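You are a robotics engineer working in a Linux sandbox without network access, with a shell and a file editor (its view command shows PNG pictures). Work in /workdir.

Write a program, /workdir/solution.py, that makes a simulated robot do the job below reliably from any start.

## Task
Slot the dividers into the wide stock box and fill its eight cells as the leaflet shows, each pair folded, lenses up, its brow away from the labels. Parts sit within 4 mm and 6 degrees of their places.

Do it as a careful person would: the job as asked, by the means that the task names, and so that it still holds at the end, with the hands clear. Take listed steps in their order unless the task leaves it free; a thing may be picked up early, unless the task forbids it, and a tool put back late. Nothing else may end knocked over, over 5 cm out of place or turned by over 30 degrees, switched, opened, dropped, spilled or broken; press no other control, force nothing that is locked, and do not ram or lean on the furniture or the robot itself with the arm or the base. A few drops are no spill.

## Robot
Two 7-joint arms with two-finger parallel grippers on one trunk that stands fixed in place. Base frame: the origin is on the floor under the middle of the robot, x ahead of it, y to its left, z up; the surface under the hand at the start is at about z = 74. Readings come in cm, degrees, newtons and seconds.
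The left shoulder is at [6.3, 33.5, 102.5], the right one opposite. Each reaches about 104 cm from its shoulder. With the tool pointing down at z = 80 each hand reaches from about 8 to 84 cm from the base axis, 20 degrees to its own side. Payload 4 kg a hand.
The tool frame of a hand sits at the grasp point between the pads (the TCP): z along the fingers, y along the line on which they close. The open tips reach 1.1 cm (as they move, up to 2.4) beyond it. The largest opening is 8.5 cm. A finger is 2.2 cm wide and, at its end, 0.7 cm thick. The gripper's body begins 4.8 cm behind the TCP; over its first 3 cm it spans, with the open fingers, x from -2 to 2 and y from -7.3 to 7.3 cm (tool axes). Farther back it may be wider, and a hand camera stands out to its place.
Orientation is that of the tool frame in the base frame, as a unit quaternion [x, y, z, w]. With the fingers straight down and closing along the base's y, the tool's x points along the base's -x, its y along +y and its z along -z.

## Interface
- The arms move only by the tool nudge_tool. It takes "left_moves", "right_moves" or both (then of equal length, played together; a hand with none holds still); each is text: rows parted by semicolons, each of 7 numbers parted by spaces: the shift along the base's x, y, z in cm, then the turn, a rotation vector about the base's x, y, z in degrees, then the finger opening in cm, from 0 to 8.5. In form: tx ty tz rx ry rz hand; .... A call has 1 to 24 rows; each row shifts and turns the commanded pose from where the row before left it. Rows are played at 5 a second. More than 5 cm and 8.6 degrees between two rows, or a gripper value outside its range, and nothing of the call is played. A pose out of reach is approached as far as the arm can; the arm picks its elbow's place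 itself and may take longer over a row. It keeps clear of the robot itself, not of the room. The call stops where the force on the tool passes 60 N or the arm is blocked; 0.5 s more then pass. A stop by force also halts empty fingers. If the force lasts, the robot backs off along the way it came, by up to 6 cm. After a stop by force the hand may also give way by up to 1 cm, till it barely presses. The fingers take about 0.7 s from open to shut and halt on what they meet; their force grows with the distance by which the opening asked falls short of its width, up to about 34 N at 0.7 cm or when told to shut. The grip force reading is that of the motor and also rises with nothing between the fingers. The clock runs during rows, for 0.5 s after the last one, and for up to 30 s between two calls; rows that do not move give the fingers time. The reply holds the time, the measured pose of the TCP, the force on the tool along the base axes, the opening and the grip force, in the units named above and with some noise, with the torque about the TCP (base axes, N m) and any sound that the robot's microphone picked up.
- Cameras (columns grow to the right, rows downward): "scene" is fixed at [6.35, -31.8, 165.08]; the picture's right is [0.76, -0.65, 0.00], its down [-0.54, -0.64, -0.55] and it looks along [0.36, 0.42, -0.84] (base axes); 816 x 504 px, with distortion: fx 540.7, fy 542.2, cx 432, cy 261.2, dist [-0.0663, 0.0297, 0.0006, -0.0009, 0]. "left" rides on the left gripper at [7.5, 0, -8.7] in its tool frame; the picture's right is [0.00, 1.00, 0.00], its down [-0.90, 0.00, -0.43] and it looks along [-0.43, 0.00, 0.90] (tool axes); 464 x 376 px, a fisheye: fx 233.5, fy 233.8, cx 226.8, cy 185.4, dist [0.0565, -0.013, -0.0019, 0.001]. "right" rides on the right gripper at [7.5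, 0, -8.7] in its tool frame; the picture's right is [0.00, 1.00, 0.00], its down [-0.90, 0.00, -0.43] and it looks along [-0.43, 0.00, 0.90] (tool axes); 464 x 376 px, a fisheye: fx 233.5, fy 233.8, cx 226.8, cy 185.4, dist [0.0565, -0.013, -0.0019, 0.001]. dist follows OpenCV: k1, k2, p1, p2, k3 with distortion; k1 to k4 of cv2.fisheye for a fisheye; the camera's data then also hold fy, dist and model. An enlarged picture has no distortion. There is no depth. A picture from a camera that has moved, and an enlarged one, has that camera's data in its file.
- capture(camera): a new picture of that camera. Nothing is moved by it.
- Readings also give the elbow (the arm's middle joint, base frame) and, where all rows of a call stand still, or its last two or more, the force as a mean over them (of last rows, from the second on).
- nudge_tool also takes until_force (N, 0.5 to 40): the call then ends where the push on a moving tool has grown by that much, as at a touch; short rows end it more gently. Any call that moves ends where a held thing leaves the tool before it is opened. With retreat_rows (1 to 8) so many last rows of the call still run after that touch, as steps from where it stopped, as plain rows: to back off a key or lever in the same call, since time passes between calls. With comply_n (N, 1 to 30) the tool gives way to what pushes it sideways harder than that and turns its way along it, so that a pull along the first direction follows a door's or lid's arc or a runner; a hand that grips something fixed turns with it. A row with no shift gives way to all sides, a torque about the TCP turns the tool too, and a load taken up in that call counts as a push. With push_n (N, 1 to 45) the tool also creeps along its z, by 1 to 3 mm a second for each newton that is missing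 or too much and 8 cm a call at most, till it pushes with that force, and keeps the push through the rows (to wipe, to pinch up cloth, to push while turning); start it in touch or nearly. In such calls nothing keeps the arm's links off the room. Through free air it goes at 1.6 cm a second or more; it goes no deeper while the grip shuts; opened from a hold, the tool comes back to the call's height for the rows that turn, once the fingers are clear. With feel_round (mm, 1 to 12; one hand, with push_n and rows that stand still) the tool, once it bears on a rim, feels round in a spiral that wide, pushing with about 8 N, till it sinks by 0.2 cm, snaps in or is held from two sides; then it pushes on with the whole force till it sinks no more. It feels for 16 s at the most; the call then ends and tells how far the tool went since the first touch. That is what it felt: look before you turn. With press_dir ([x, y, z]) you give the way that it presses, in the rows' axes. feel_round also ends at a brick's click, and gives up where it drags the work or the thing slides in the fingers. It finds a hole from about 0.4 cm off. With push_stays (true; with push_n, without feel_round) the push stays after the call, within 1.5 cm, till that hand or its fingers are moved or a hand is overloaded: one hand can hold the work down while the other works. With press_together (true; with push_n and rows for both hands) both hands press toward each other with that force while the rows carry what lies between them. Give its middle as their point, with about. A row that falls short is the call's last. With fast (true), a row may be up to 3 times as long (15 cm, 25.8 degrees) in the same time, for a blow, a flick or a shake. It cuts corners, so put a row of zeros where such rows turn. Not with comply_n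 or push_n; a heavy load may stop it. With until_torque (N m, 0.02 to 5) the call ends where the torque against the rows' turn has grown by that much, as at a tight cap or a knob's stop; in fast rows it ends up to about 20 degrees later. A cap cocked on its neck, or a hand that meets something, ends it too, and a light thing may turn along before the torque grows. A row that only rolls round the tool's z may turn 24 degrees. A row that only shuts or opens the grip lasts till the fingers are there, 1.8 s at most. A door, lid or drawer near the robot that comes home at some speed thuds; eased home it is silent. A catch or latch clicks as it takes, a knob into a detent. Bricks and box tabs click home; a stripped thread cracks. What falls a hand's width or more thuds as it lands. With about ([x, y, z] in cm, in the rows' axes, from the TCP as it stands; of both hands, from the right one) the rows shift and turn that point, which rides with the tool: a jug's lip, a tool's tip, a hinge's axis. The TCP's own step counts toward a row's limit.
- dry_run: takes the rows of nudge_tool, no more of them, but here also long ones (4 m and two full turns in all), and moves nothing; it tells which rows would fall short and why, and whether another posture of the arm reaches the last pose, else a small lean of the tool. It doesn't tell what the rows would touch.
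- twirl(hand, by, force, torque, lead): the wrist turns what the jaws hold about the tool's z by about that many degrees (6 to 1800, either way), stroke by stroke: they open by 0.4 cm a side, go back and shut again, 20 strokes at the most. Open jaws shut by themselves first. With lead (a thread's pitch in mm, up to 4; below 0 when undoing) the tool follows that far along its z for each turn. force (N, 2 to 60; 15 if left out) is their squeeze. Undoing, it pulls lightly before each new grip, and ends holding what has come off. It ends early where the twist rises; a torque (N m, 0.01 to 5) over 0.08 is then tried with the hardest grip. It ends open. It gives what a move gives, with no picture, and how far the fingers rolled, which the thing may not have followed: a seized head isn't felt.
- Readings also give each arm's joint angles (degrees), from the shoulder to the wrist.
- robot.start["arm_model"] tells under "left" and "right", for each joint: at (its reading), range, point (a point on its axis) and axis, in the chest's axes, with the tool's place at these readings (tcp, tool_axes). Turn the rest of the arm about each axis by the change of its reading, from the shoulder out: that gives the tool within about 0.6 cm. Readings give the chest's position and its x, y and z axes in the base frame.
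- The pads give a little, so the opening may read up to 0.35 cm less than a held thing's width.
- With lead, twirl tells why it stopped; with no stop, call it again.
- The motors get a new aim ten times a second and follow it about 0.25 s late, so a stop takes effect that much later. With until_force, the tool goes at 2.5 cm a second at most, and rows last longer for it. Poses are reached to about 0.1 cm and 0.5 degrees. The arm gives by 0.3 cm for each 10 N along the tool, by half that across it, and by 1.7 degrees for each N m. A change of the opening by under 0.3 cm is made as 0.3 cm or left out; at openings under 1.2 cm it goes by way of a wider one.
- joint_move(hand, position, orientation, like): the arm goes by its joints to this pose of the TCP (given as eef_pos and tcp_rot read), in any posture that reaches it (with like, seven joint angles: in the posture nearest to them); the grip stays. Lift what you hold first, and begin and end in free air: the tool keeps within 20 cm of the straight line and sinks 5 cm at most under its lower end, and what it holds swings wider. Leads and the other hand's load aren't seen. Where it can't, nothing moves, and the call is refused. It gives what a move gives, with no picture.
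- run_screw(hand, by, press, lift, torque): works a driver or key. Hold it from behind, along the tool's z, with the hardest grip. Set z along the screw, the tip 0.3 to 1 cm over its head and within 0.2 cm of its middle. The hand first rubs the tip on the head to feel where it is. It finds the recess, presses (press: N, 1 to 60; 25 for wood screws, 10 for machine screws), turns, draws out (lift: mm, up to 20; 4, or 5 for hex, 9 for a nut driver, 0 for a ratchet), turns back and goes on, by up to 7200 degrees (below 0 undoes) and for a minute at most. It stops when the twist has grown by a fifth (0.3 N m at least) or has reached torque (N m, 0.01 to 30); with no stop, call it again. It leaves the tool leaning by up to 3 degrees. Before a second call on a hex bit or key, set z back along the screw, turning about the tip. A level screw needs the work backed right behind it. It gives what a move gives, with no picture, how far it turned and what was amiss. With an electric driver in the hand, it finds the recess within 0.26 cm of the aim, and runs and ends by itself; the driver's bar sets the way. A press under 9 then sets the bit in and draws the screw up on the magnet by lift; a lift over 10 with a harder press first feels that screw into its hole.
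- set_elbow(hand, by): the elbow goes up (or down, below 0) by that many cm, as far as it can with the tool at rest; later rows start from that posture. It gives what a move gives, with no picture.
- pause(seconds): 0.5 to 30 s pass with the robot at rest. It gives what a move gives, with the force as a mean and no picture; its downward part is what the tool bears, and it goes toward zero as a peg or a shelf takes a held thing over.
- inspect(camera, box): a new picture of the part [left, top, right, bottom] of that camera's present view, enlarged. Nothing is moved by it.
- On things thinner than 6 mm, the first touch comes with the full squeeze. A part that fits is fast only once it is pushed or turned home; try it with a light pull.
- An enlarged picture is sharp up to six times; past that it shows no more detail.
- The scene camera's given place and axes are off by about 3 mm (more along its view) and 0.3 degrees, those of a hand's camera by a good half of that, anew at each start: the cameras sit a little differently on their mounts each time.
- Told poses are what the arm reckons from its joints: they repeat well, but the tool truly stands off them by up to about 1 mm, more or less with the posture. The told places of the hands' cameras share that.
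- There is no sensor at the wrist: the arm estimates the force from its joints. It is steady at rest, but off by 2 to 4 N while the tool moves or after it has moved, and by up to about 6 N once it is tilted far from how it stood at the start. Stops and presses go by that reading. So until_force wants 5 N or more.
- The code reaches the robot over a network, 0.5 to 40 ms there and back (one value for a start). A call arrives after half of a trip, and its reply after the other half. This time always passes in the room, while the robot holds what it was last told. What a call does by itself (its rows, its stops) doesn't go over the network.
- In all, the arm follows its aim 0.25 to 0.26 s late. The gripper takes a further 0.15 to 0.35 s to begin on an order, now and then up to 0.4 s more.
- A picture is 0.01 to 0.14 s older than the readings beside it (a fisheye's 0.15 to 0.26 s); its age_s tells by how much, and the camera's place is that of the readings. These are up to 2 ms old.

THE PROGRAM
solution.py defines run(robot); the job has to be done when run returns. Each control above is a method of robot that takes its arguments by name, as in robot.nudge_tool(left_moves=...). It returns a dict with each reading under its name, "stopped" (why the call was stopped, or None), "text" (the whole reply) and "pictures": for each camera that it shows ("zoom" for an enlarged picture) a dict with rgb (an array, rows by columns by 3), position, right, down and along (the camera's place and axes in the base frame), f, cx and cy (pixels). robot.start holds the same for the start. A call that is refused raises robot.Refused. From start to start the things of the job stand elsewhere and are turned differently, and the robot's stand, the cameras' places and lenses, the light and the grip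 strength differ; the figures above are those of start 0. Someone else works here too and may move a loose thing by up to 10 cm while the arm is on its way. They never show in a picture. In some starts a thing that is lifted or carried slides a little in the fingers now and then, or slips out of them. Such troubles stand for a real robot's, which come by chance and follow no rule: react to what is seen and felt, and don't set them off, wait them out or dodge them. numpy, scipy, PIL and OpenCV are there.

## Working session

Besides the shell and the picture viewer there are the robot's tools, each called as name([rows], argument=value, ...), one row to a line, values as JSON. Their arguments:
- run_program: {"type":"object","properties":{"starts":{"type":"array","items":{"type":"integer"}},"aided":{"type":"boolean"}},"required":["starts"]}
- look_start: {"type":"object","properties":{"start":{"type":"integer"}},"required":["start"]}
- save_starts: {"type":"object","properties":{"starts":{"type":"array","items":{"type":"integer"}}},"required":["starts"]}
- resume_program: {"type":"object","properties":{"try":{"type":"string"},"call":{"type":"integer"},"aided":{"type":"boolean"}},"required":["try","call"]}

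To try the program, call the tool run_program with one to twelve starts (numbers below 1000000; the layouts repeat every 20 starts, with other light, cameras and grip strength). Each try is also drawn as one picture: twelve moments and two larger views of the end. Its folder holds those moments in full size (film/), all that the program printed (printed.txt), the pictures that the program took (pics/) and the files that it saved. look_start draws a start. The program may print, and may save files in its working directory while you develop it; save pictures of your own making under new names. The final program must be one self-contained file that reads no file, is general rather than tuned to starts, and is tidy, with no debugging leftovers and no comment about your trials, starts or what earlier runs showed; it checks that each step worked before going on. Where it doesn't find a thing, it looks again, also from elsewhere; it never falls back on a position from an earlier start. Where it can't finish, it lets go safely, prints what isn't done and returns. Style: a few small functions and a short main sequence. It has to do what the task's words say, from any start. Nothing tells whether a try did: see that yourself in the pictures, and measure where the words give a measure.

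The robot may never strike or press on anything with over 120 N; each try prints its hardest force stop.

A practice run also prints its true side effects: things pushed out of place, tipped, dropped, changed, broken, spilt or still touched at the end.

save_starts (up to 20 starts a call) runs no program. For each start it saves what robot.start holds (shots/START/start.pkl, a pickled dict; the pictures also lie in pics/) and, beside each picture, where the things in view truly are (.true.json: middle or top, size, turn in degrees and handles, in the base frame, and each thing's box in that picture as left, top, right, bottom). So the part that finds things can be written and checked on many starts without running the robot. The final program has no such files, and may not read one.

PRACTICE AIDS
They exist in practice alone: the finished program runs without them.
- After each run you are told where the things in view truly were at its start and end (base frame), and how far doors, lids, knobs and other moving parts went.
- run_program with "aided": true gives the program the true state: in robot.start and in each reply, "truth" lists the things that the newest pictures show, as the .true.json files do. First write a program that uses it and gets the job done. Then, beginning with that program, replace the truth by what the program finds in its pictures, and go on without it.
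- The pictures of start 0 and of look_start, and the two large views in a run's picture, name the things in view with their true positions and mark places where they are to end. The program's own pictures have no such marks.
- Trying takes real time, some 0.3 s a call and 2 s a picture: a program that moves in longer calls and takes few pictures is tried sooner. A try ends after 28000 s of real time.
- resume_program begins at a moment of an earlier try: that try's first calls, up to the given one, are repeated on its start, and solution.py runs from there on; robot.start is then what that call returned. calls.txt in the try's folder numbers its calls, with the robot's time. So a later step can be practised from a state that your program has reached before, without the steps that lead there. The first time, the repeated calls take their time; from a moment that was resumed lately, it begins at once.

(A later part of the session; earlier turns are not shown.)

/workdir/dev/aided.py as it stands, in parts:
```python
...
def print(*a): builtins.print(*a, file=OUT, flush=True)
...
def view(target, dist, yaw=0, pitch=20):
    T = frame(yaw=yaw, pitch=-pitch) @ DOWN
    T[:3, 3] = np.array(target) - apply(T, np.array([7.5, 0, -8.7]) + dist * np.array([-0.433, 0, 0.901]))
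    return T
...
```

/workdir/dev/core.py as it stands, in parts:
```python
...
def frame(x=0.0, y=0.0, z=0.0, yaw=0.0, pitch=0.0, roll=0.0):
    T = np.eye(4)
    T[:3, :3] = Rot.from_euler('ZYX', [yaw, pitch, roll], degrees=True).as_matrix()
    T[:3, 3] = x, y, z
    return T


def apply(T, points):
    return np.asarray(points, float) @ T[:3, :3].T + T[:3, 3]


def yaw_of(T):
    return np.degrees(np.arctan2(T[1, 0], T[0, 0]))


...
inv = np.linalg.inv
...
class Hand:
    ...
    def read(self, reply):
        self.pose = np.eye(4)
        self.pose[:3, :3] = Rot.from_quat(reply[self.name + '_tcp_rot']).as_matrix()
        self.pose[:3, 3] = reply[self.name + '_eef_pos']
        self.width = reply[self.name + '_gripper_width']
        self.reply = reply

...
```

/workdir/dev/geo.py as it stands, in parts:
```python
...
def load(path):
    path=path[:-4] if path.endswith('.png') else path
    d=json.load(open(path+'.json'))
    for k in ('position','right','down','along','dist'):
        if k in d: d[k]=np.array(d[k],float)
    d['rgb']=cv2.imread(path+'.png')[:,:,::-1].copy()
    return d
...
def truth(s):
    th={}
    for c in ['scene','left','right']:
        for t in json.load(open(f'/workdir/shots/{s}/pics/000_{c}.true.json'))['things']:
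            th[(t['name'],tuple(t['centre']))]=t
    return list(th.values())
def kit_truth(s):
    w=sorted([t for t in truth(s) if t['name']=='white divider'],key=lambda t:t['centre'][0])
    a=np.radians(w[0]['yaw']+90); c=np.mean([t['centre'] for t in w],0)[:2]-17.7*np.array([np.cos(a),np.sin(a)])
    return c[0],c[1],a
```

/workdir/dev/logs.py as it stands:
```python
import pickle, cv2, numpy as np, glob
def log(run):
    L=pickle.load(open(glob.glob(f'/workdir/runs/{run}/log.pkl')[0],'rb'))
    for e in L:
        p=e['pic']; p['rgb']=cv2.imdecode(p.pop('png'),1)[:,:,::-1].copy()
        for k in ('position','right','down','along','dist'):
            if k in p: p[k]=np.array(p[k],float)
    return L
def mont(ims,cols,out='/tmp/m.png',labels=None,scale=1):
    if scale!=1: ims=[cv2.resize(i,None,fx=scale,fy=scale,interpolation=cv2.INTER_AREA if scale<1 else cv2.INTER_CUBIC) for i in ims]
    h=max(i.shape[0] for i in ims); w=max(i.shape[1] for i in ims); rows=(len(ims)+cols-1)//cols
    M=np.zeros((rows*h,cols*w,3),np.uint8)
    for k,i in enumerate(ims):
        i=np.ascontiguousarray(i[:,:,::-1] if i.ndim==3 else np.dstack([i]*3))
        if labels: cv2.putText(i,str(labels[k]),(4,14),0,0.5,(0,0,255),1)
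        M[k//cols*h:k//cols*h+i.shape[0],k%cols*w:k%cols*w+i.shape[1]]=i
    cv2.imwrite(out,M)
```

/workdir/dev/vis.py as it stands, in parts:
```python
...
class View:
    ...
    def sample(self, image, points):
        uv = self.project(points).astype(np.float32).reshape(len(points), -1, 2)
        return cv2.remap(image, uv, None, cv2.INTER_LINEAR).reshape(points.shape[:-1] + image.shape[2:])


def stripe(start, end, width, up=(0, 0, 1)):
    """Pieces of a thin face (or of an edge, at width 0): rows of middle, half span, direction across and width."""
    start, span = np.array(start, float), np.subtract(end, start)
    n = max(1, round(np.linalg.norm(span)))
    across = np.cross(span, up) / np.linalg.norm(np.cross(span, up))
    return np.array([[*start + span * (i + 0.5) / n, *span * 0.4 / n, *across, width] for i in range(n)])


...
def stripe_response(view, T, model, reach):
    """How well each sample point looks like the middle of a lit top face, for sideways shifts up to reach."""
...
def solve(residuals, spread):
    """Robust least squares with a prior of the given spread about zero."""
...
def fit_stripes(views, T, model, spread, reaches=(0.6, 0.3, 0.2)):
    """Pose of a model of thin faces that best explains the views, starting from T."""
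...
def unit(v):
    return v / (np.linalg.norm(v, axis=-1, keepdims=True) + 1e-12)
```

View /tmp/m.png

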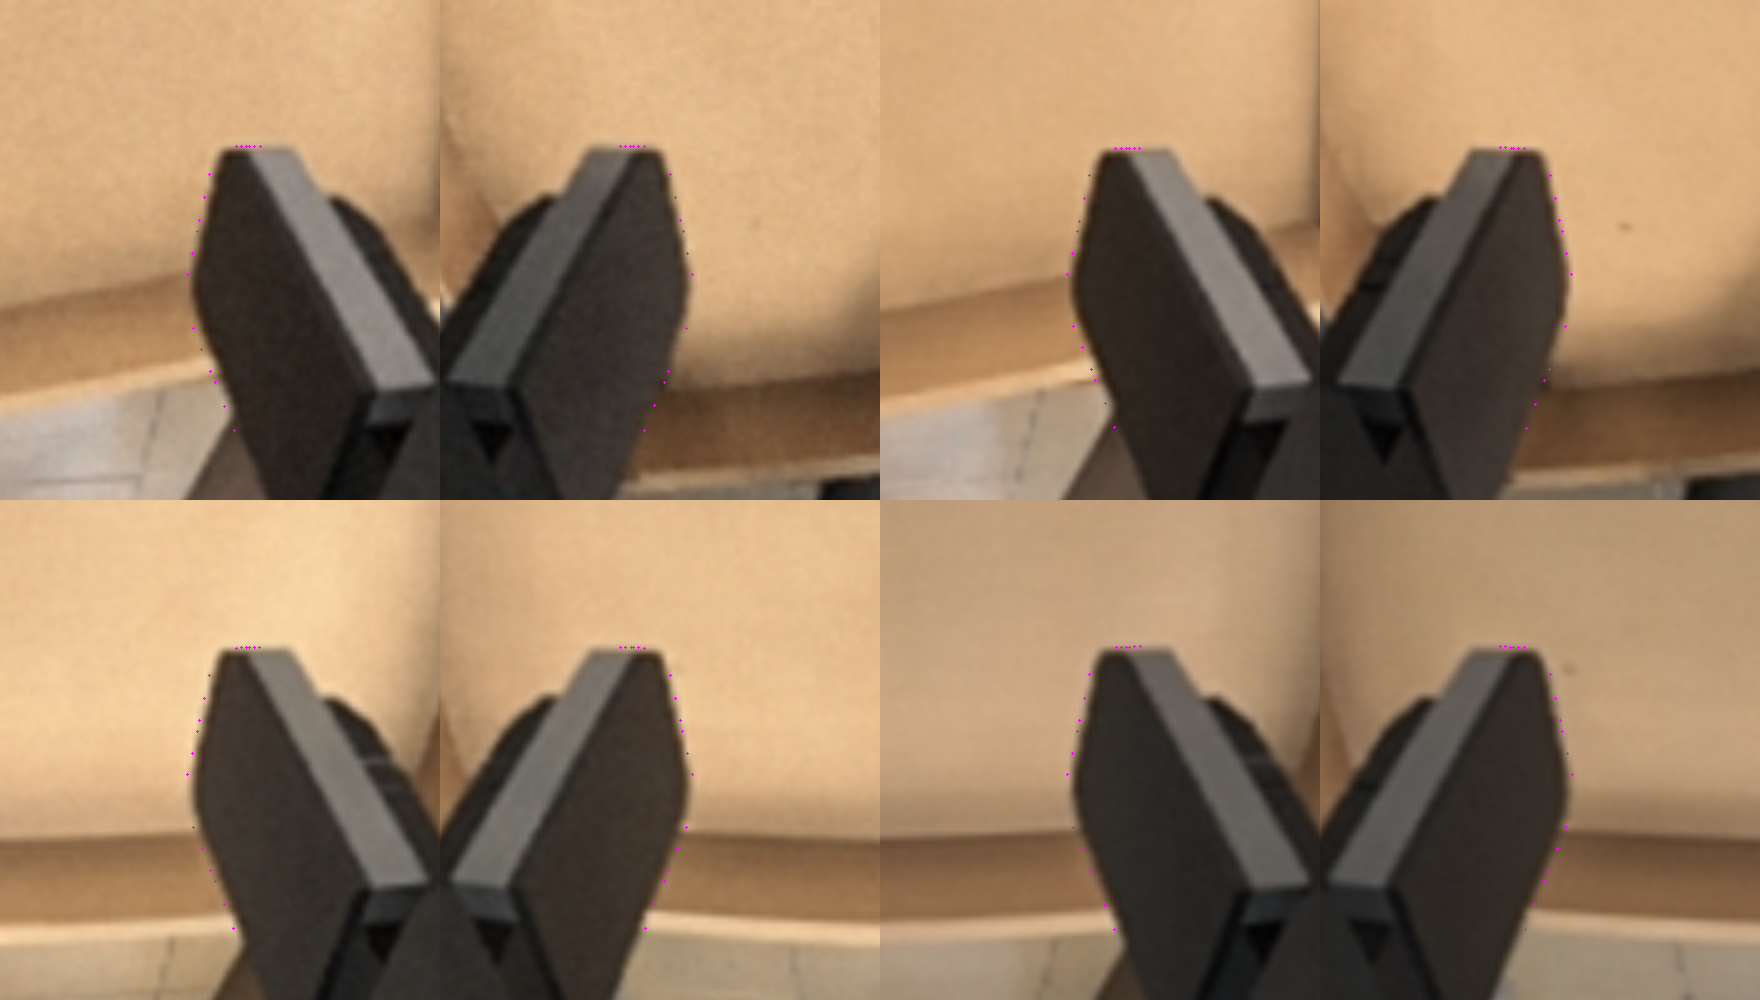

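```bash
cd /workdir; cat > dev/s2.py <<'E'
import sys; sys.path.insert(0,'dev')
from logs import *; from geo import *
for f in ('core','vis','gl'): exec(open(f'dev/{f}.py').read())
np.set_printoptions(precision=2,suppress=True,linewidth=150)
cal=pickle.load(open('dev/cal.pkl','rb')); ims=[]
for run in ('013_start15','013_start16'):
    L=log(run); R={}
    for e in L:
        if e['hand']=='right': R.setdefault(e['tag'].split()[0],[]).append(apply(inv(e['tool']),e['pic']['position']))
    for k in R: print(run,k,np.mean(R[k],0),np.std(R[k],0))
L=log('013_start4')
for i in (18,19,33,38):
    e=L[i]; v=View(e['pic'],cal['013_start4',e['hand']]); name=e['tag'].split(' ',1)[1]
    t=min([t for t in e['truth'] if t['name']==name],key=lambda t:np.linalg.norm(np.array(t['centre'])-e['tool'][:3,3]))
    T=frame(*t['centre'][:2],79.1,t['yaw']); H=t['size'][0]/2
    g=np.stack(np.meshgrid(np.arange(-18,18,.02),np.arange(-1.5,1.5,.02),[0]),-1)[:,:,0]
    im=v.sample(v.rgb,apply(T,g)).copy()
    for s in(-1,1): im[:40,int((18+s*H)/.02)]=(255,0,255)
    ims.append(im)
mont(ims,1)
E
python dev/s2.py
```

```text
013_start15 survey [ 7.55  0.01 -8.72] [0. 0. 0.]
013_start15 surveyzoom [ 7.55  0.01 -8.72] [0. 0. 0.]
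013_start15 calib [ 7.55  0.02 -8.71] [0.02 0.07 0.01]
013_start15 hover [ 7.52  0.06 -8.72] [0.07 0.03 0.01]
013_start15 close [ 7.53  0.07 -8.73] [0.06 0.02 0.02]
013_start15 lifted [ 7.53  0.06 -8.72] [0.06 0.02 0.02]
013_start15 carried [ 7.53  0.07 -8.71] [0.06 0.02 0.02]
013_start15 after [ 7.54  0.07 -8.71] [0.06 0.02 0.03]
013_start15 hoverzoom [ 7.57  0.06 -8.71] [0.01 0.02 0.02]
013_start15 carriedwide [ 7.57  0.05 -8.71] [0.02 0.02 0.02]
013_start16 survey [ 7.65  0.   -8.69] [0. 0. 0.]
013_start16 surveyzoom [ 7.65  0.   -8.69] [0. 0. 0.]
013_start16 calib [ 7.57  0.01 -8.69] [0.07 0.08 0.01]
013_start16 hover [ 7.63  0.01 -8.68] [0.01 0.02 0.  ]
013_start16 close [ 7.62 -0.   -8.69] [0.01 0.02 0.02]
013_start16 lifted [ 7.62 -0.01 -8.69] [0.01 0.02 0.02]
013_start16 carried [ 7.64  0.01 -8.69] [0.01 0.02 0.02]
013_start16 after [ 7.63  0.   -8.7 ] [0.02 0.02 0.02]
013_start16 hoverzoom [ 7.61 -0.01 -8.7 ] [0.02 0.03 0.02]
013_start16 carriedwide [ 7.63  0.01 -8.7 ] [0.01 0.02 0.01]
```

View /tmp/m.png

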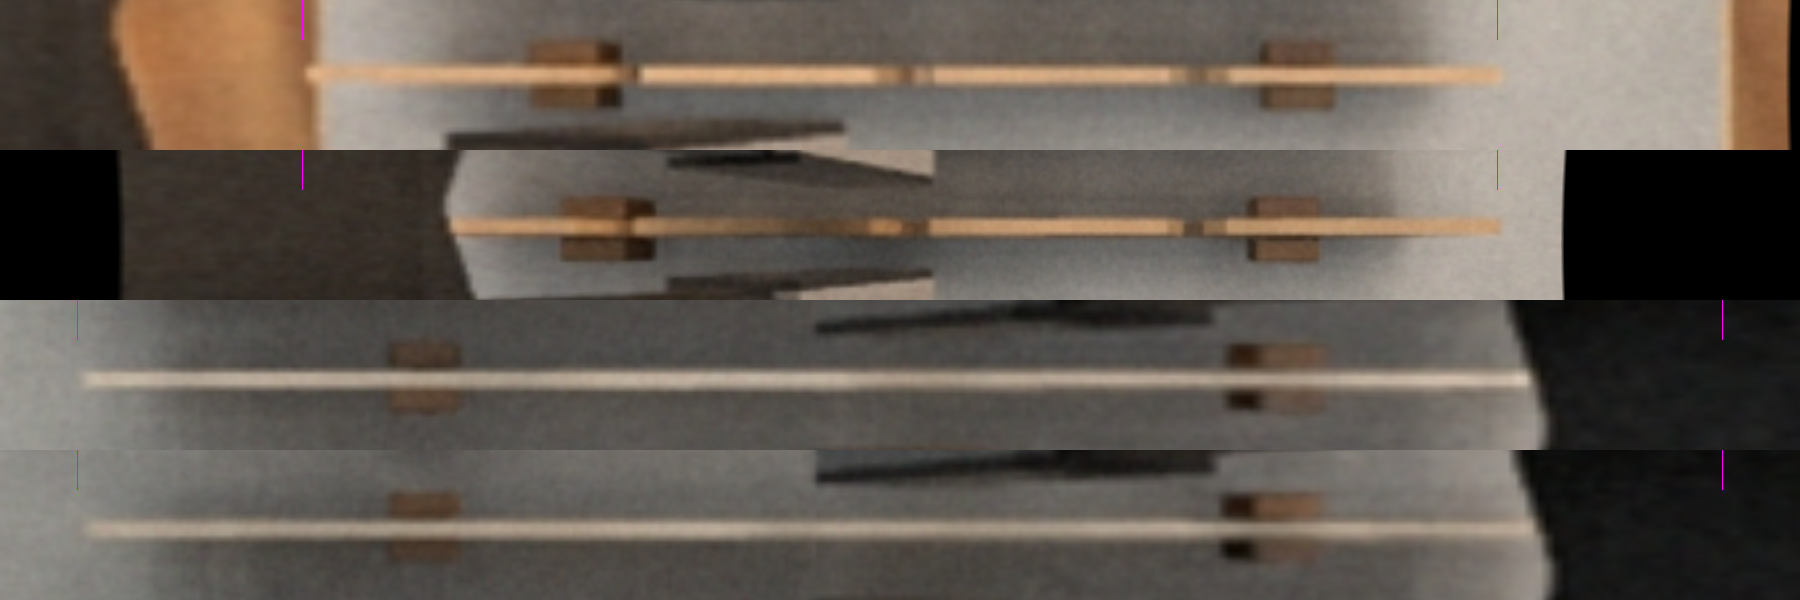

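```bash
cd /workdir; cat > dev/s2.py <<'E'
import sys,os; sys.path.insert(0,'dev')
from logs import *; from geo import *
for f in ('core','vis','gl'): exec(open(f'dev/{f}.py').read())
np.set_printoptions(precision=3,suppress=True,linewidth=170)
for run in ('013_start15','013_start16','013_start4','012_start1'):
  L=log(run)
  for hand in('left','right'):
    E=[e for e in L if e['hand']==hand and e['tag'].split()[0] in('calib','survey','hover','carried','hoverzoom')]
    A=np.vstack([np.c_[e['tool'][:3,:3],np.eye(3)] for e in E]); b=np.concatenate([e['pic']['position']-e['tool'][:3,3] for e in E])
    x=np.linalg.lstsq(A,b,rcond=None)[0]
    rel=[Rot.from_matrix(e['tool'][:3,:3].T@np.array([e['pic'][k] for k in('right','down','along')]).T) for e in E]
    r=np.array([(q*rel[0].inv()).as_rotvec(degrees=True) for q in rel])
    print(run,hand,'tool',x[:3],'base',x[3:],'res %.3f'%(A@x-b).std(),'rot sd',r.std(0),rel[0].as_rotvec(degrees=True))
E
python dev/s2.py
```

```text
013_start15 left tool [ 7.506  0.009 -8.715] base [ 0.083  0.002 -0.061] res 0.016 rot sd [0.04  0.06  0.059] [-19.931 -19.962  88.446]
013_start15 right tool [ 7.5    0.007 -8.723] base [ 0.084 -0.029 -0.01 ] res 0.018 rot sd [0.048 0.053 0.046] [-19.93  -19.918  88.422]
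013_start16 left tool [ 7.52  -0.005 -8.742] base [ 0.099  0.049 -0.13 ] res 0.016 rot sd [0.052 0.055 0.042] [-19.946 -19.977  88.278]
013_start16 right tool [ 7.499  0.02  -8.652] base [0.124 0.011 0.056] res 0.016 rot sd [0.055 0.03  0.044] [-20.003 -20.021  88.332]
013_start4 left tool [ 7.501 -0.01  -8.729] base [ 0.061  0.072 -0.097] res 0.018 rot sd [0.06  0.08  0.039] [-19.929 -19.836  88.495]
013_start4 right tool [ 7.503 -0.006 -8.724] base [ 0.092  0.055 -0.016] res 0.017 rot sd [0.065 0.101 0.045] [-19.845 -19.809  88.523]
012_start1 left tool [ 7.5    0.005 -8.695] base [ 0.067 -0.082 -0.069] res 0.016 rot sd [0.069 0.058 0.044] [-19.898 -19.921  88.4  ]
012_start1 right tool [ 7.504 -0.002 -8.706] base [ 0.03  -0.105  0.003] res 0.016 rot sd [0.05  0.059 0.041] [-20.035 -19.979  88.347]
```

```bash
cd /workdir; cat > dev/s2.py <<'E'
import sys,os; sys.path.insert(0,'dev')
from logs import *; from geo import *
for f in ('core','vis','gl'): exec(open(f'dev/{f}.py').read())
np.set_printoptions(precision=1,suppress=True,linewidth=170)
for run in sorted(os.listdir('runs')):
    if run[:3] not in('012','013'): continue
    L=pickle.load(open(f'runs/{run}/log.pkl','rb')); s=int(run.split('start')[1]); x,y,a=kit_truth(s%20); B=frame(x,y,0,np.degrees(a))
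    t=[t for e in L for t in e['truth'] if 'leaflet' in t['name']]
    r=[t for t in truth(s) if t['name']=='red reading glasses'][0]
    if t: t=t[0]; print(run,apply(inv(B),t['centre']),t['size'],round(t['yaw']-np.degrees(a)),t['tilt'],t['foot_top_z'],'red',apply(inv(B),r['centre']),r['yaw']+90)
E
python dev/s2.py; ls runs/012_start0/film
```

```text
012_start0 [33.4  1.8 87.3] [42.0, 19.3, 26.5] -89 0 [74.0, 100.5] red [16.9 26.8 76.2] 5.0
012_start1 [38.5 -9.2 87.3] [42.0, 19.3, 26.5] -98 0 [74.0, 100.5] red [23.2 30.9 75.4] 171.0
013_start10 [ 35.1 -11.9  87.3] [42.0, 19.3, 26.5] -93 0 [74.0, 100.5] red [26.4 26.3 75.3] 127.0
013_start15 [ 39.8 -12.8  87.3] [42.0, 19.3, 26.5] -91 0 [74.0, 100.5] red [28.7 23.3 75.3] -19.0
013_start17 [ 34.3 -10.1  87.3] [42.0, 19.3, 26.5] -89 0 [74.0, 100.5] red [25.5 32.7 75.5] -14.0
013_start18 [ 34.6 -11.8  87.3] [42.0, 19.3, 26.5] -89 0 [74.0, 100.5] red [25.4 27.8 75.6] -40.0
013_start19 [36.4 11.4 87.3] [42.0, 19.3, 26.5] -88 0 [74.0, 100.5] red [16.9 26.8 76.2] 5.0
013_start2 [37.1 -5.7 87.3] [42.0, 19.3, 26.5] -95 0 [74.0, 100.5] red [16.9 26.8 76.2] 5.0
013_start4 [ 39.9 -11.   87.3] [42.0, 19.3, 26.5] -95 0 [74.0, 100.5] red [31.7 28.7 75.3] -48.0
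013_start5 [36.8 -9.  87.3] [42.0, 19.3, 26.5] -92 0 [74.0, 100.5] red [16.9 26.8 76.2] 5.0
013_start7 [38.6 -0.3 87.3] [42.0, 19.3, 26.5] -88 0 [74.0, 100.5] red [16.9 26.8 76.2] 5.0
00_0s.png
01_22s.png
02_53s.png
03_74s.png
04_93s.png
05_111s.png
06_145s.png
07_173s.png
08_202s.png
09_238s.png
10_298s.png
11_336s.png
```

View /workdir/runs/013_start4/film.png

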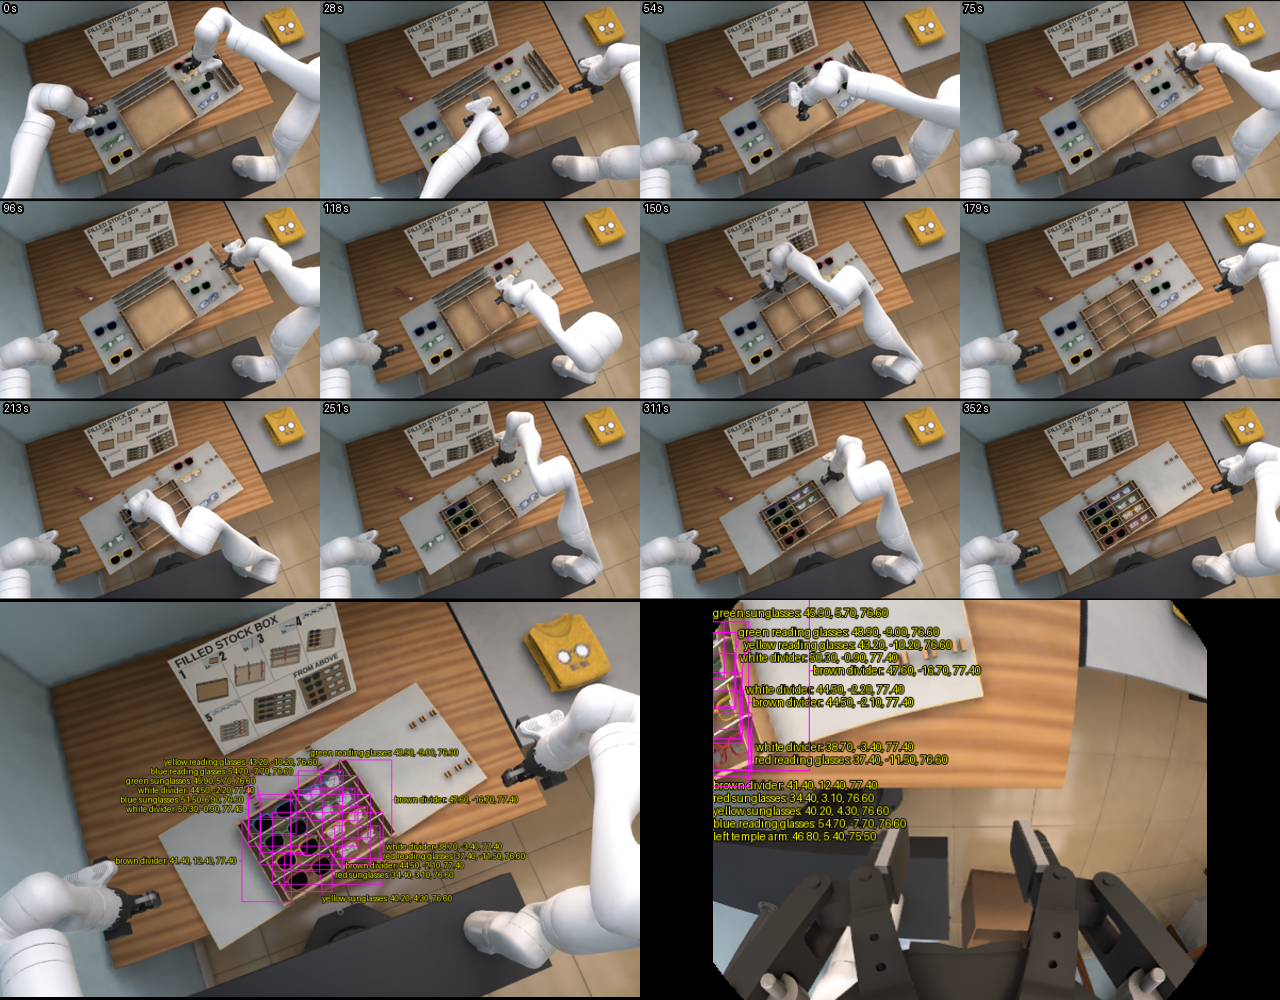

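```bash
cd /workdir; cat > dev/s2.py <<'E'
import sys,os; sys.path.insert(0,'dev')
from logs import *; from geo import *
for f in ('core','vis','gl'): exec(open(f'dev/{f}.py').read())
cal=pickle.load(open('dev/cal.pkl','rb')); ims=[]; run='013_start16'; L=log(run)
for i,x in ((17,.7),(22,.7),(57,.7)):
    e=L[i]; v=View(e['pic'],cal[run,e['hand']]); print(e['tag'],e['width'])
    y,z=np.meshgrid(np.arange(0,9,1/66),np.arange(3,-5,-1/66)); g=np.stack([0*y+x,y,z],-1)
    im=(255*(v.sample(v.rgb,apply(e['tool'],g))/255)**.6).astype(np.uint8)
    im[:,::66]=(255,0,255); im[::66]=(255,0,255); ims.append(im)
mont(ims,3)
for run in ('013_start4','013_start16','013_start19'):
    L=pickle.load(open(f'runs/{run}/log.pkl','rb')); last=None; o=[]
    for e in L:
        for t in e['truth']:
            if t['name']=='wide stock box' and (t['centre'][:2],t['yaw'])!=last: last=(t['centre'][:2],t['yaw']); o.append((e['tag'],last))
    print(o)
E
python dev/s2.py
```

```text
calib 8.51
after brown divider 1.39
carriedwide green sunglasses 5.02
[('calib', ([44.5, -2.4], -78.0)), ('hover white divider', ([44.5, -2.3], -78.0)), ('final', ([44.5, -2.2], -78.0))]
[('calib', ([55.5, 3.7], -90.0)), ('carried brown divider', ([55.5, 3.8], -90.0)), ('hover white divider', ([55.6, 3.8], -90.0))]
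[('calib', ([50.5, 8.7], -90.0)), ('carried brown divider', ([50.4, 8.9], -90.0)), ('after brown divider', ([50.5, 9.0], -90.0)), ('hover white divider', ([50.5, 8.8], -90.0)), ('final', ([50.5, 8.9], -90.0))]
```

View /tmp/m.png

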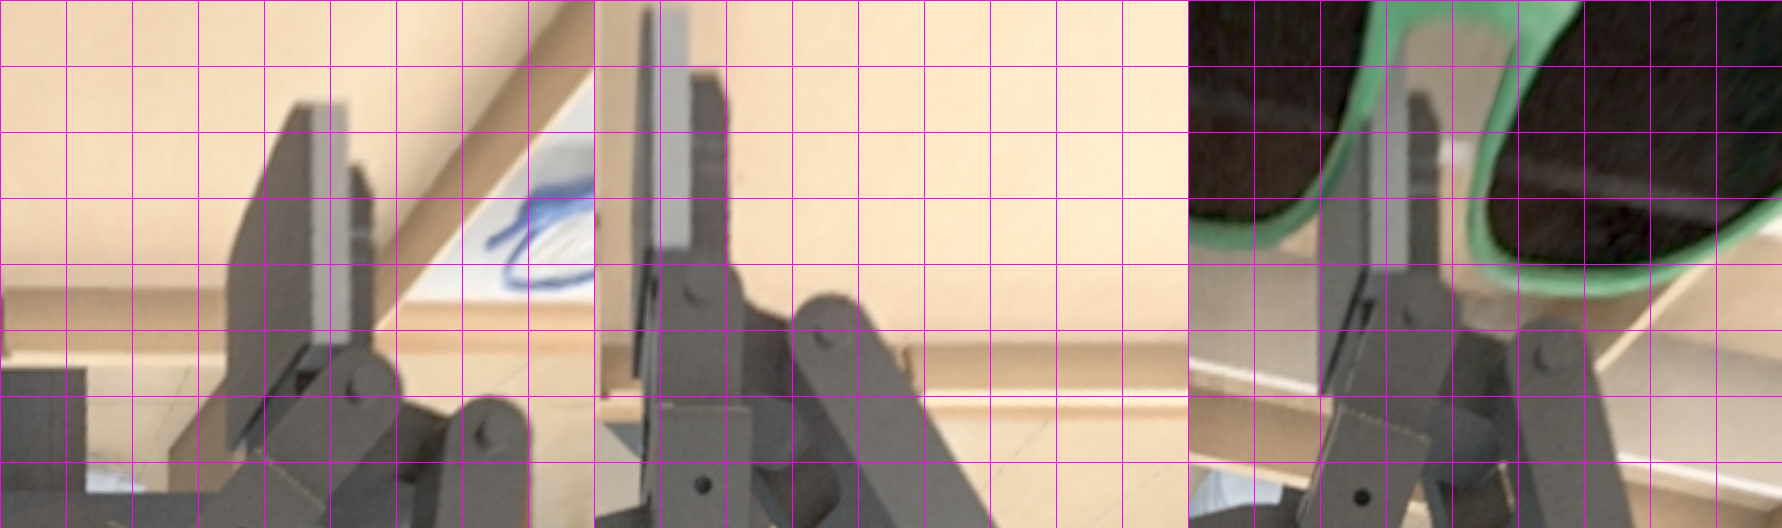

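```bash
cd /workdir; cat > dev/dv.py <<'E'


def plan_view(view, image, T, half, step):
    """The picture laid flat on the xy plane of T (rows along x), and where it shows that plane."""
    x, y = np.meshgrid(*(np.arange(-h, h + step / 2, step) for h in half), indexing='ij')
    points = apply(T, np.stack([x, y, 0 * x], -1))
    return view.sample(image, points), view.sample(view.clear, points) > 0.9


def turned(image, angle):
    """A plan view as it looks in axes that are turned by this angle about its middle."""
    rows, columns = image.shape
    return cv2.warpAffine(image, cv2.getRotationMatrix2D(((columns - 1) / 2, (rows - 1) / 2), -angle, 1), (columns, rows))


def ridges(light, seen, gap):
    """How much each pixel is lighter than both its neighbours at this many pixels along y."""
    sides = np.maximum(np.roll(light, gap, 1), np.roll(light, -gap, 1))
    return np.clip(light - sides, 0, 0.12) / 0.12 * (seen & np.roll(seen, gap, 1) & np.roll(seen, -gap, 1))


def find_box(view, around):
    """Rough pose of the box's rim: four light wall tops round a warm-coloured floor."""
    step, half = 0.2, (45, 45)
    log, seen = plan_view(view, view.log, around, half, step)
    warmth = np.clip(log[..., 0] - log[..., 2], 0, 0.5) * seen
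    best = 0, None
    for yaw in np.arange(-40, 41, 1.5):
        light, shown, warm = turned(log.mean(2), yaw), turned(seen.astype(np.float32), yaw) > 0.9, turned(warmth, yaw)
        sides = cv2.blur(cv2.dilate(ridges(light, shown, 3), np.ones((1, 5))), (1, 110))
        ends = cv2.blur(cv2.dilate(ridges(light.T, shown.T, 4).T, np.ones((5, 1))), (160, 1))
        walls = np.roll(sides, 84, 1) + np.roll(sides, -84, 1) + np.roll(ends, 60, 0) + np.roll(ends, -60, 0)
        beside = cv2.blur(warm, (40, 110))
        score = walls + 6 * (cv2.blur(warm, (160, 110)) - np.maximum(np.roll(beside, 120, 1), np.roll(beside, -120, 1)))
        if score.max() > best[0]:
            x, y = np.array(np.unravel_index(score.argmax(), score.shape)) * step - half
            best = score.max(), around @ frame(yaw=yaw) @ frame(x, y)
    return best


def support(view, T, model):
    """Share of the model's pieces in view that show as a lit stripe right where the pose puts them."""
    shown = view.sample(view.clear, apply(T, model[:, :3])) > 0.9
    return np.sum(stripe_response(view, T, model, 0.12)[0].max(1) > 0.05) / max(shown.sum(), 0.4 * len(model))
E
cat > dev/t10.py <<'E'
import sys,time,os; sys.path.insert(0,'dev')
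from logs import *; from geo import kit_truth
for f in ('core','vis','gl','dv'): exec(open(f'dev/{f}.py').read())
np.set_printoptions(precision=2,suppress=True,linewidth=150)
cal=pickle.load(open('dev/cal.pkl','rb'))
for run in sorted(os.listdir('runs')):
    if run[:3] not in('012','013'): continue
    L=log(run); s=int(run.split('start')[1]); x,y,a=kit_truth(s%20); B=frame(x,y,78.4,np.degrees(a)); o=''
    for e in [e for e in L if e['tag'] in('survey',)]+[L[10]]+[e for e in L if e['tag']=='final']:
        v=View(e['pic'],np.eye(4)); t=time.time(); sc,T=find_box(v,frame(45,0,78.4)); t=time.time()-t; E=inv(B)@T
        F=fit_stripes([v],T,RIM,[1,1,.3,.01,.01,3],(0.9,0.5,0.25)); E2=inv(B)@F
        o+=' | %.1f (%.1f %.1f %.1f)>(%.1f %.1f %.1f) %.2f'%(sc,*E[:2,3],yaw_of(E),*E2[:2,3],yaw_of(E2),support(v,F,RIM))
    print(run[4:],o)
print(t)
E
python dev/t10.py
```

```text
start0  | 4.7 (0.4 -0.3 0.5)>(0.1 0.1 0.1) 1.00 | 4.4 (0.4 0.3 0.5)>(0.1 -0.1 0.2) 0.91 | 4.3 (0.2 -0.1 0.5)>(0.1 0.1 0.1) 0.96 | 3.3 (0.2 1.7 0.5)>(0.1 1.7 0.2) 0.72
start1  | 4.7 (0.1 -0.5 0.5)>(-0.0 0.1 0.1) 1.00 | 4.7 (0.5 -0.0 -1.0)>(0.2 -0.1 0.3) 0.98 | 4.5 (0.1 -0.3 0.5)>(0.1 -0.2 0.4) 0.96 | 3.6 (-0.1 0.9 0.5)>(0.1 0.6 0.1) 0.72
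start10  | 5.3 (0.1 0.3 0.5)>(0.0 0.4 -0.1) 0.97 | 3.7 (-0.1 0.1 -1.0)>(0.0 0.2 0.1) 0.98 | 4.5 (0.5 -0.1 0.5)>(0.1 0.2 0.0) 0.95 | 3.4 (0.1 1.3 0.5)>(0.1 0.2 0.1) 0.95
start11  | 4.5 (0.3 -0.1 -1.0)>(0.2 -0.1 0.3) 1.00 | 5.5 (0.3 0.5 -1.0)>(0.0 -0.0 0.1) 0.98 | 3.9 (0.2 -0.2 0.5)>(0.2 -0.2 0.1) 1.00
start15  | 4.9 (-0.0 -0.3 -1.0)>(0.1 0.1 -0.1) 1.00 | 5.0 (0.4 -0.3 0.5)>(0.3 0.1 -0.1) 0.97 | 5.1 (0.2 -0.7 0.5)>(0.1 -0.1 -0.0) 0.95 | 3.2 (0.2 0.9 -1.0)>(0.0 1.0 0.2) 0.73
start16  | 5.0 (-0.0 0.1 2.0)>(0.0 0.1 0.1) 1.00 | 4.5 (0.4 0.1 -1.0)>(0.2 0.1 0.0) 1.00 | 4.1 (0.4 -0.1 -1.0)>(0.0 0.1 0.1) 0.96 | 3.6 (0.1 1.2 0.5)>(0.1 1.3 0.2) 0.75
start17  | 5.5 (0.5 -0.3 0.5)>(0.2 0.0 -0.0) 0.98 | 4.8 (0.1 -0.3 -1.0)>(-0.0 -0.0 0.0) 0.99 | 4.7 (0.5 -0.1 -1.0)>(0.2 0.0 0.0) 0.96 | 3.4 (0.3 1.3 -1.0)>(0.1 1.3 0.1) 0.74
start18  | 4.5 (0.4 0.1 0.5)>(0.3 0.3 0.0) 0.99 | 4.4 (0.1 -0.0 -1.0)>(0.0 -0.2 -0.0) 0.84 | 4.1 (0.2 -0.1 0.5)>(0.3 0.2 -0.0) 0.96
start19  | 5.3 (0.4 0.4 0.5)>(0.4 0.4 0.2) 1.00 | 4.8 (0.1 0.0 -1.0)>(-0.0 -0.1 0.2) 0.99 | 4.9 (0.7 0.2 -1.0)>(0.3 0.4 0.2) 0.97 | 3.2 (0.2 1.6 0.5)>(0.2 1.6 0.3) 0.71
start2  | 3.8 (-0.2 -0.3 -1.0)>(-0.1 0.0 0.0) 0.94 | 4.1 (-0.0 0.1 -1.0)>(-0.1 0.1 0.2) 0.94 | 3.7 (-0.1 -0.4 0.5)>(-0.1 -0.3 -0.0) 0.97
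start4  | 5.0 (0.6 -0.2 0.5)>(0.3 0.1 -0.3) 0.96 | 4.7 (0.5 -0.6 -1.0)>(0.2 -0.3 0.0) 0.94 | 4.8 (0.4 -0.4 0.5)>(0.4 0.1 -0.2) 0.96 | 3.3 (0.6 1.4 -1.0)>(0.4 1.5 -0.0) 0.74
start5  | 5.3 (0.2 -0.7 0.5)>(0.1 -0.1 0.2) 1.00 | 4.5 (-0.0 0.1 0.5)>(-0.0 0.3 0.2) 1.00 | 4.5 (0.4 -0.2 -1.0)>(-0.1 -0.0 0.2) 0.95 | 3.6 (-0.2 1.4 -1.0)>(-0.1 1.4 0.1) 0.73
start6  | 4.9 (-0.1 -0.5 0.5)>(-0.2 0.1 -0.2) 0.98 | 4.1 (-0.0 0.5 -1.0)>(-0.0 0.3 0.0) 0.98 | 3.9 (-0.0 -0.1 -1.0)>(-0.2 -0.1 -0.3) 0.99
start7  | 5.4 (0.0 -0.1 0.5)>(-0.2 0.1 0.1) 0.99 | 5.2 (0.1 0.1 -1.0)>(-0.0 0.2 -0.0) 0.95 | 4.6 (0.0 0.1 0.5)>(-0.2 0.2 0.1) 0.98
0.33952903747558594
```

```bash
cd /workdir; cat >> dev/dv.py <<'E'


def fit_box(view, T, reaches=(0.6, 0.3, 0.2), rise=0.01):
    T = fit_stripes([view], T, RIM, [1, 1, rise, 0.01, 0.01, 3], reaches)
    return support(view, T, RIM), T


def find_dividers(views, around, length):
    """Rough poses of the tops of standing dividers: light lines of this length on which all the views agree."""
    step, half = 0.1, (60, 60)
    plans = [plan_view(view, view.log.mean(2), around, half, step) for view in views]
    found = []
    for yaw in np.arange(-9, 9.1, 1.5):
        lines = [cv2.dilate(ridges(turned(light, yaw), turned(seen.astype(np.float32), yaw) > 0.9, 4), np.ones((1, 3)))
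                 for light, seen in plans]
        agreed = np.sort(lines, axis=0)[-2]
        n = round(length / step)
        beyond = cv2.blur(agreed, (1, 30))
        score = cv2.blur(agreed, (1, n)) - 0.25 * (np.roll(beyond, n // 2 + 18, 0) + np.roll(beyond, -n // 2 - 18, 0))
        for i, j in np.argwhere((score > 0.5) & (score == cv2.dilate(score, np.ones((n, 15))))):
            found.append((score[i, j], around @ frame(yaw=yaw) @ frame(i * step - half[0], j * step - half[1])))
    kept = []
    for score, T in sorted(found, key=lambda f: -f[0]):
        if all(np.linalg.norm((inv(T) @ K)[:2, 3] / [length / 2, 2.4]) > 1 for _, K in kept):
            kept.append((score, T))
    return kept
E
cat > dev/t11.py <<'E'
import sys,time,os; sys.path.insert(0,'dev')
from logs import *; from geo import kit_truth
for f in ('core','vis','gl','dv'): exec(open(f'dev/{f}.py').read())
np.set_printoptions(precision=2,suppress=True,linewidth=150)
cal=pickle.load(open('dev/cal.pkl','rb'))
for run in sorted(os.listdir('runs')):
    if run[:3] not in('013',): continue
    L=log(run); s=int(run.split('start')[1]); x,y,a=kit_truth(s%20); B=frame(x,y,78.4,np.degrees(a)); o=''
    V=lambda e:View(e['pic'],cal[run,e['hand']])
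    hb=[e for e in L if e['tag']=='hover brown divider'][0]; sv=[e for e in L if e['tag']=='survey']
    t=time.time()
    for views,turn,length in (([V(sv[1]),V(hb)],0,23.9),([V(sv[0]),V(sv[1]),V(L[10])],90,32.9)):
        o+=' ||'+''.join(' %.2f(%.1f %.1f %.0f)'%(sc,*(inv(B)@T)[:2,3],yaw_of(inv(B)@T)) for sc,T in find_dividers(views,B@frame(z=.7,yaw=turn),length))
    print(run[4:],o)
print(time.time()-t)
E
python dev/t11.py
```

```text
start10  || 0.76(4.6 -38.2 0) 0.52(2.4 -45.6 0) || 0.99(17.8 0.1 90) 0.98(14.6 0.2 90) 0.98(20.8 0.1 90) 0.93(12.0 0.4 90) 0.81(-11.7 0.0 90)
start11  || 0.86(2.5 -45.4 0) 0.69(2.0 -38.6 0) 0.64(1.4 -42.0 0) || 0.99(-11.8 -0.3 90) 0.88(11.7 -0.6 90) 0.88(14.6 -0.2 90)
start15  || 0.71(1.7 -38.4 0) || 0.99(14.8 0.0 90) 0.96(-11.6 -0.1 90) 0.95(12.1 0.2 90) 0.94(21.1 -0.3 90) 0.89(17.9 0.1 90)
start16  || 0.70(0.4 -38.3 0) 0.55(2.5 -45.5 0) || 0.98(-11.8 -0.2 90) 0.93(11.9 -0.2 90) 0.92(14.8 -0.0 90)
start17  || 0.73(4.3 -38.2 0) 0.56(7.3 -45.5 0) || 1.00(20.6 0.1 90) 1.00(17.8 0.1 90) 1.00(14.5 0.1 90) 0.94(11.9 0.4 90) 0.94(-11.8 0.3 90)
start18  || 0.78(1.7 -38.4 0) 0.58(2.4 -45.7 0) 0.50(8.3 -42.0 0) || 1.00(21.1 -0.0 90) 0.93(12.0 0.1 90) 0.71(18.0 0.1 90) 0.71(-11.6 -0.2 90) 0.64(14.9 -0.0 90)
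start19  || 0.71(0.6 -38.4 0) 0.62(3.0 -45.5 0) || 0.98(17.9 -0.1 90) 0.96(-11.6 0.1 90) 0.95(14.8 -0.1 90) 0.92(12.0 -0.3 90) 0.55(20.9 0.1 90)
start2  || 0.76(5.1 -38.3 0) 0.61(3.4 -45.6 0) 0.59(5.2 -41.9 0) || 1.00(20.9 -0.0 90) 0.95(17.8 -0.0 90) 0.88(12.1 -0.4 90) 0.72(14.5 0.1 90) 0.67(-11.5 0.1 90)
start4  || 0.79(3.4 -38.3 0) 0.54(2.5 -45.6 0) || 1.00(20.8 0.0 90) 1.00(17.7 -0.0 90) 1.00(14.7 0.0 90) 0.93(12.0 0.2 90) 0.76(-11.6 -0.3 90)
start5  || 0.71(3.7 -38.4 0) || 1.00(17.9 -0.0 90) 0.99(14.8 -0.0 90) 0.91(-11.8 -0.3 90) 0.91(11.9 0.3 90) 0.72(21.0 -9.6 90)
start6  || 0.70(1.4 -38.1 0) 0.62(6.1 -45.3 0) || 1.00(20.9 -0.0 90) 0.99(14.8 0.2 90) 0.98(18.0 0.1 90) 0.96(-11.7 0.1 90) 0.92(12.1 0.6 90)
start7  || 0.77(1.8 -38.4 0) 0.66(2.6 -45.5 0) || 1.00(20.6 0.2 90) 1.00(14.6 0.2 90) 1.00(17.8 0.2 90) 0.94(11.9 0.2 90) 0.91(-11.8 0.0 90)
3.64406681060791
```

```bash
cd /workdir; cat >> dev/dv.py <<'E'


def sight_plane(view, T, length, low, high):
    """The plane through the camera and a divider's top, sought between two sideways shifts, and the share seen."""
    model = stripe([-length / 2, 0, 0], [length / 2, 0, 0], 0.3)
    response, t = stripe_response(view, T, model, max(-low, high))
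    response = np.tanh(response / 0.15)
    a, b = (ends.ravel() for ends in np.meshgrid(*[np.flatnonzero((t >= low) & (t <= high))] * 2))
    along = np.round(a[:, None] + (b - a)[:, None] * (model[:, 0] / length + 0.5)).astype(int)
    lines = response[np.arange(len(model)), along]
    best = lines.sum(1).argmax()
    ends = apply(T, np.outer([-0.5, 0.5], [length, 0, 0]) + np.outer(t[[a[best], b[best]]], model[0, 6:9]))
    shown = view.sample(view.clear, apply(T, model[:, :3])) > 0.9
    normal = unit(np.cross(*(ends - view.camera[:3, 3])))
    return np.r_[normal, -normal @ ends[0]], np.sum(lines[best] > 0.3) / max(shown.sum(), 0.4 * length)


def divider_end(view, T, length):
    """How far the +x end of a divider's top lies beyond where the pose puts it, and how clearly it shows."""
    x = np.arange(-5, 5, STEP)
    points = np.stack(np.broadcast_arrays(length / 2 + x[:, None], [-0.45, -0.05, 0.05, 0.45], 0), -1)
    left, a, b, right = view.sample(view.log, apply(T, points)).transpose(1, 0, 2)
    top = (a + b) / 2
    contrast = np.minimum(np.minimum(*(np.linalg.norm(top - side, axis=1) for side in (left, right))), 0.15) / 0.15
    drop = np.convolve(contrast, np.r_[-np.ones(40), np.ones(40)] / 40, 'same')
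    rough = 45 + drop[45:-45].argmax()
    edge = np.linalg.norm(np.roll(top, -3, 0) - np.roll(top, 3, 0), axis=1) * (abs(x - x[rough]) < 0.3)
    weight = np.maximum(edge - 0.6 * edge.max(), 0) + 1e-9
    return weight @ x / weight.sum(), drop[rough]


def divider_pose(T, planes, length):
    """The pose of a divider's top that lies in both planes."""
    local = np.array(planes) @ T
    ends = apply(T, [[x, *np.linalg.solve(local[:, 1:3], -local[:, 3] - local[:, 0] * x)] for x in (-length / 2, length / 2)])
    x, y, z = unit(ends[1] - ends[0])
    return frame(*ends.mean(0), np.degrees(np.arctan2(y, x)), -np.degrees(np.arcsin(z)))
E
cat > dev/t12.py <<'E'
import sys,time,os; sys.path.insert(0,'dev')
from logs import *; from geo import kit_truth
for f in ('core','vis','gl','dv'): exec(open(f'dev/{f}.py').read())
np.set_printoptions(precision=2,suppress=True,linewidth=150)
cal=pickle.load(open('dev/cal.pkl','rb')); R={}; rng=np.random.default_rng(0)
for run in sorted(os.listdir('runs')):
    if run[:3] not in('013','012'): continue
    L=log(run)
    for i,e in enumerate(L):
        if 'divider' not in e['tag'] or e['tag'].split()[0] not in('hover','after'): continue
        v=View(e['pic'],cal[run,e['hand']])
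        for t in e['truth']:
            if t['name']!=e['tag'].split(' ',1)[1] or t['tilt']>2: continue
            T=frame(*t['centre'][:2],t['foot_top_z'][1],t['yaw']); Ln=t['size'][0]
            if T[:3,0]@e['tool'][:3,0]<0: T=T@frame(yaw=180)
            c=apply(inv(T),v.camera[:3,3])
            if abs(c[1])>16 or c[2]<10: continue
            ang=np.degrees(np.arctan2(abs(c[1]),c[2])); S=T@frame(rng.normal(),rng.normal()*.2,0,rng.normal()*.7)
            pl,sup=sight_plane(v,S,Ln,-1,1); l=pl@T; y=[-(l[3]+l[0]*x)/l[1] for x in(-Ln/2,Ln/2)]
            where='box' if t['foot_top_z'][1]>79.3 else 'rack'; end=(0,0)
            if ang<3:
                F=divider_pose(S,[pl,[0,0,1,-T[2,3]]],Ln); d,q=divider_end(v,F,Ln); end=((inv(T)@F@frame(d))[0,3],q)
            R.setdefault((t['name'],where,int(ang/12)*12+(3 if ang>=3 else 0)),[]).append([*y,sup,*end])
            if abs(np.array(y)).max()>.45 or sup<.5 or (abs(end[0])>.3 and where=='rack'): print(run,i,e['tag'],where,round(ang),np.array(y),round(sup,2),np.array(end))
for k in sorted(R): a=np.array(R[k]); print(k,len(a),a.mean(0),a.std(0),a[:,[2,4]].min(0))
E
time python dev/t12.py | tail -50
```

```text
012_start0 25 after brown divider box 36 [0.5  0.47] 0.96 [0 0]
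012_start1 38 hover white divider rack 0 [0.07 0.11] 0.94 [-1.99  0.97]
013_start10 27 after brown divider box 36 [0.73 0.76] 0.96 [0 0]
013_start16 27 after brown divider box 35 [0.88 0.75] 1.0 [0 0]
013_start16 38 hover white divider rack 0 [0.04 0.08] 1.0 [-1.39  0.98]
013_start16 43 hover white divider rack 0 [0.06 0.03] 1.0 [1.45 0.26]
013_start17 27 after brown divider box 35 [0.91 0.82] 0.96 [0 0]
013_start18 27 after brown divider box 36 [0.56 0.5 ] 0.96 [0 0]
013_start19 23 hover brown divider rack 10 [ 0.46 -0.03] 0.67 [0 0]
013_start19 27 after brown divider box 35 [0.61 0.6 ] 0.96 [0 0]
013_start19 38 hover white divider rack 1 [0.02 0.05] 1.03 [4.16 0.95]
013_start2 23 hover brown divider rack 10 [0.46 0.01] 0.82 [0 0]
013_start2 27 after brown divider box 36 [0.64 0.69] 0.96 [0 0]
013_start2 33 hover white divider rack 0 [0.31 0.15] 1.14 [0.31 0.84]
013_start2 38 hover white divider rack 0 [0.14 0.32] 1.16 [4.55 0.86]
013_start4 27 after brown divider box 35 [0.72 0.75] 0.95 [0 0]
013_start4 33 hover white divider rack 9 [ 0.64 -0.24] 1.05 [0 0]
013_start5 27 after brown divider box 36 [0.68 0.61] 1.0 [0 0]
013_start7 27 after brown divider box 36 [0.67 0.64] 1.05 [0 0]
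013_start7 38 hover white divider rack 0 [0.16 0.25] 1.2 [4.49 0.94]
013_start7 47 after white divider box 15 [-0.46 -0.09] 1.05 [0 0]
('brown divider', 'box', 0) 36 [-0.05 -0.04  0.98  1.44  0.72] [0.1  0.09 0.03 1.08 0.1 ] [0.92 0.5 ]
('brown divider', 'box', 27) 22 [0.25 0.23 0.91 0.   0.  ] [0.4  0.37 0.07 0.   0.  ] [0.74 0.  ]
('brown divider', 'box', 39) 2 [0.24 0.33 0.91 0.   0.  ] [0.4  0.36 0.04 0.   0.  ] [0.87 0.  ]
('brown divider', 'rack', 0) 38 [0.01 0.03 0.89 0.06 0.86] [0.07 0.07 0.05 0.1  0.06] [0.83 0.65]
('brown divider', 'rack', 3) 26 [0.1  0.03 0.87 0.   0.  ] [0.14 0.07 0.11 0.   0.  ] [0.54 0.  ]
('brown divider', 'rack', 15) 14 [ 0.01 -0.02  0.97  0.    0.  ] [0.1  0.07 0.04 0.   0.  ] [0.88 0.  ]
('white divider', 'box', 0) 34 [-0.01  0.01  0.98  0.25  0.82] [0.11 0.13 0.02 1.25 0.14] [0.94 0.23]
('white divider', 'box', 15) 21 [-0.03 -0.01  0.97  0.    0.  ] [0.14 0.12 0.04 0.   0.  ] [0.91 0.  ]
('white divider', 'box', 27) 11 [-0.03 -0.02  0.99  0.    0.  ] [0.1  0.09 0.04 0.   0.  ] [0.91 0.  ]
('white divider', 'rack', 0) 35 [-0.    0.03  1.08  0.29  0.85] [0.12 0.13 0.26 1.35 0.12] [0.8  0.26]
('white divider', 'rack', 3) 24 [0.07 0.03 0.96 0.   0.  ] [0.2  0.15 0.1  0.   0.  ] [0.71 0.  ]
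('white divider', 'rack', 15) 12 [0.   0.03 1.02 0.   0.  ] [0.14 0.15 0.13 0.   0.  ] [0.91 0.  ]
real	0m7.005s
user	0m7.012s
sys	0m0.166s
```

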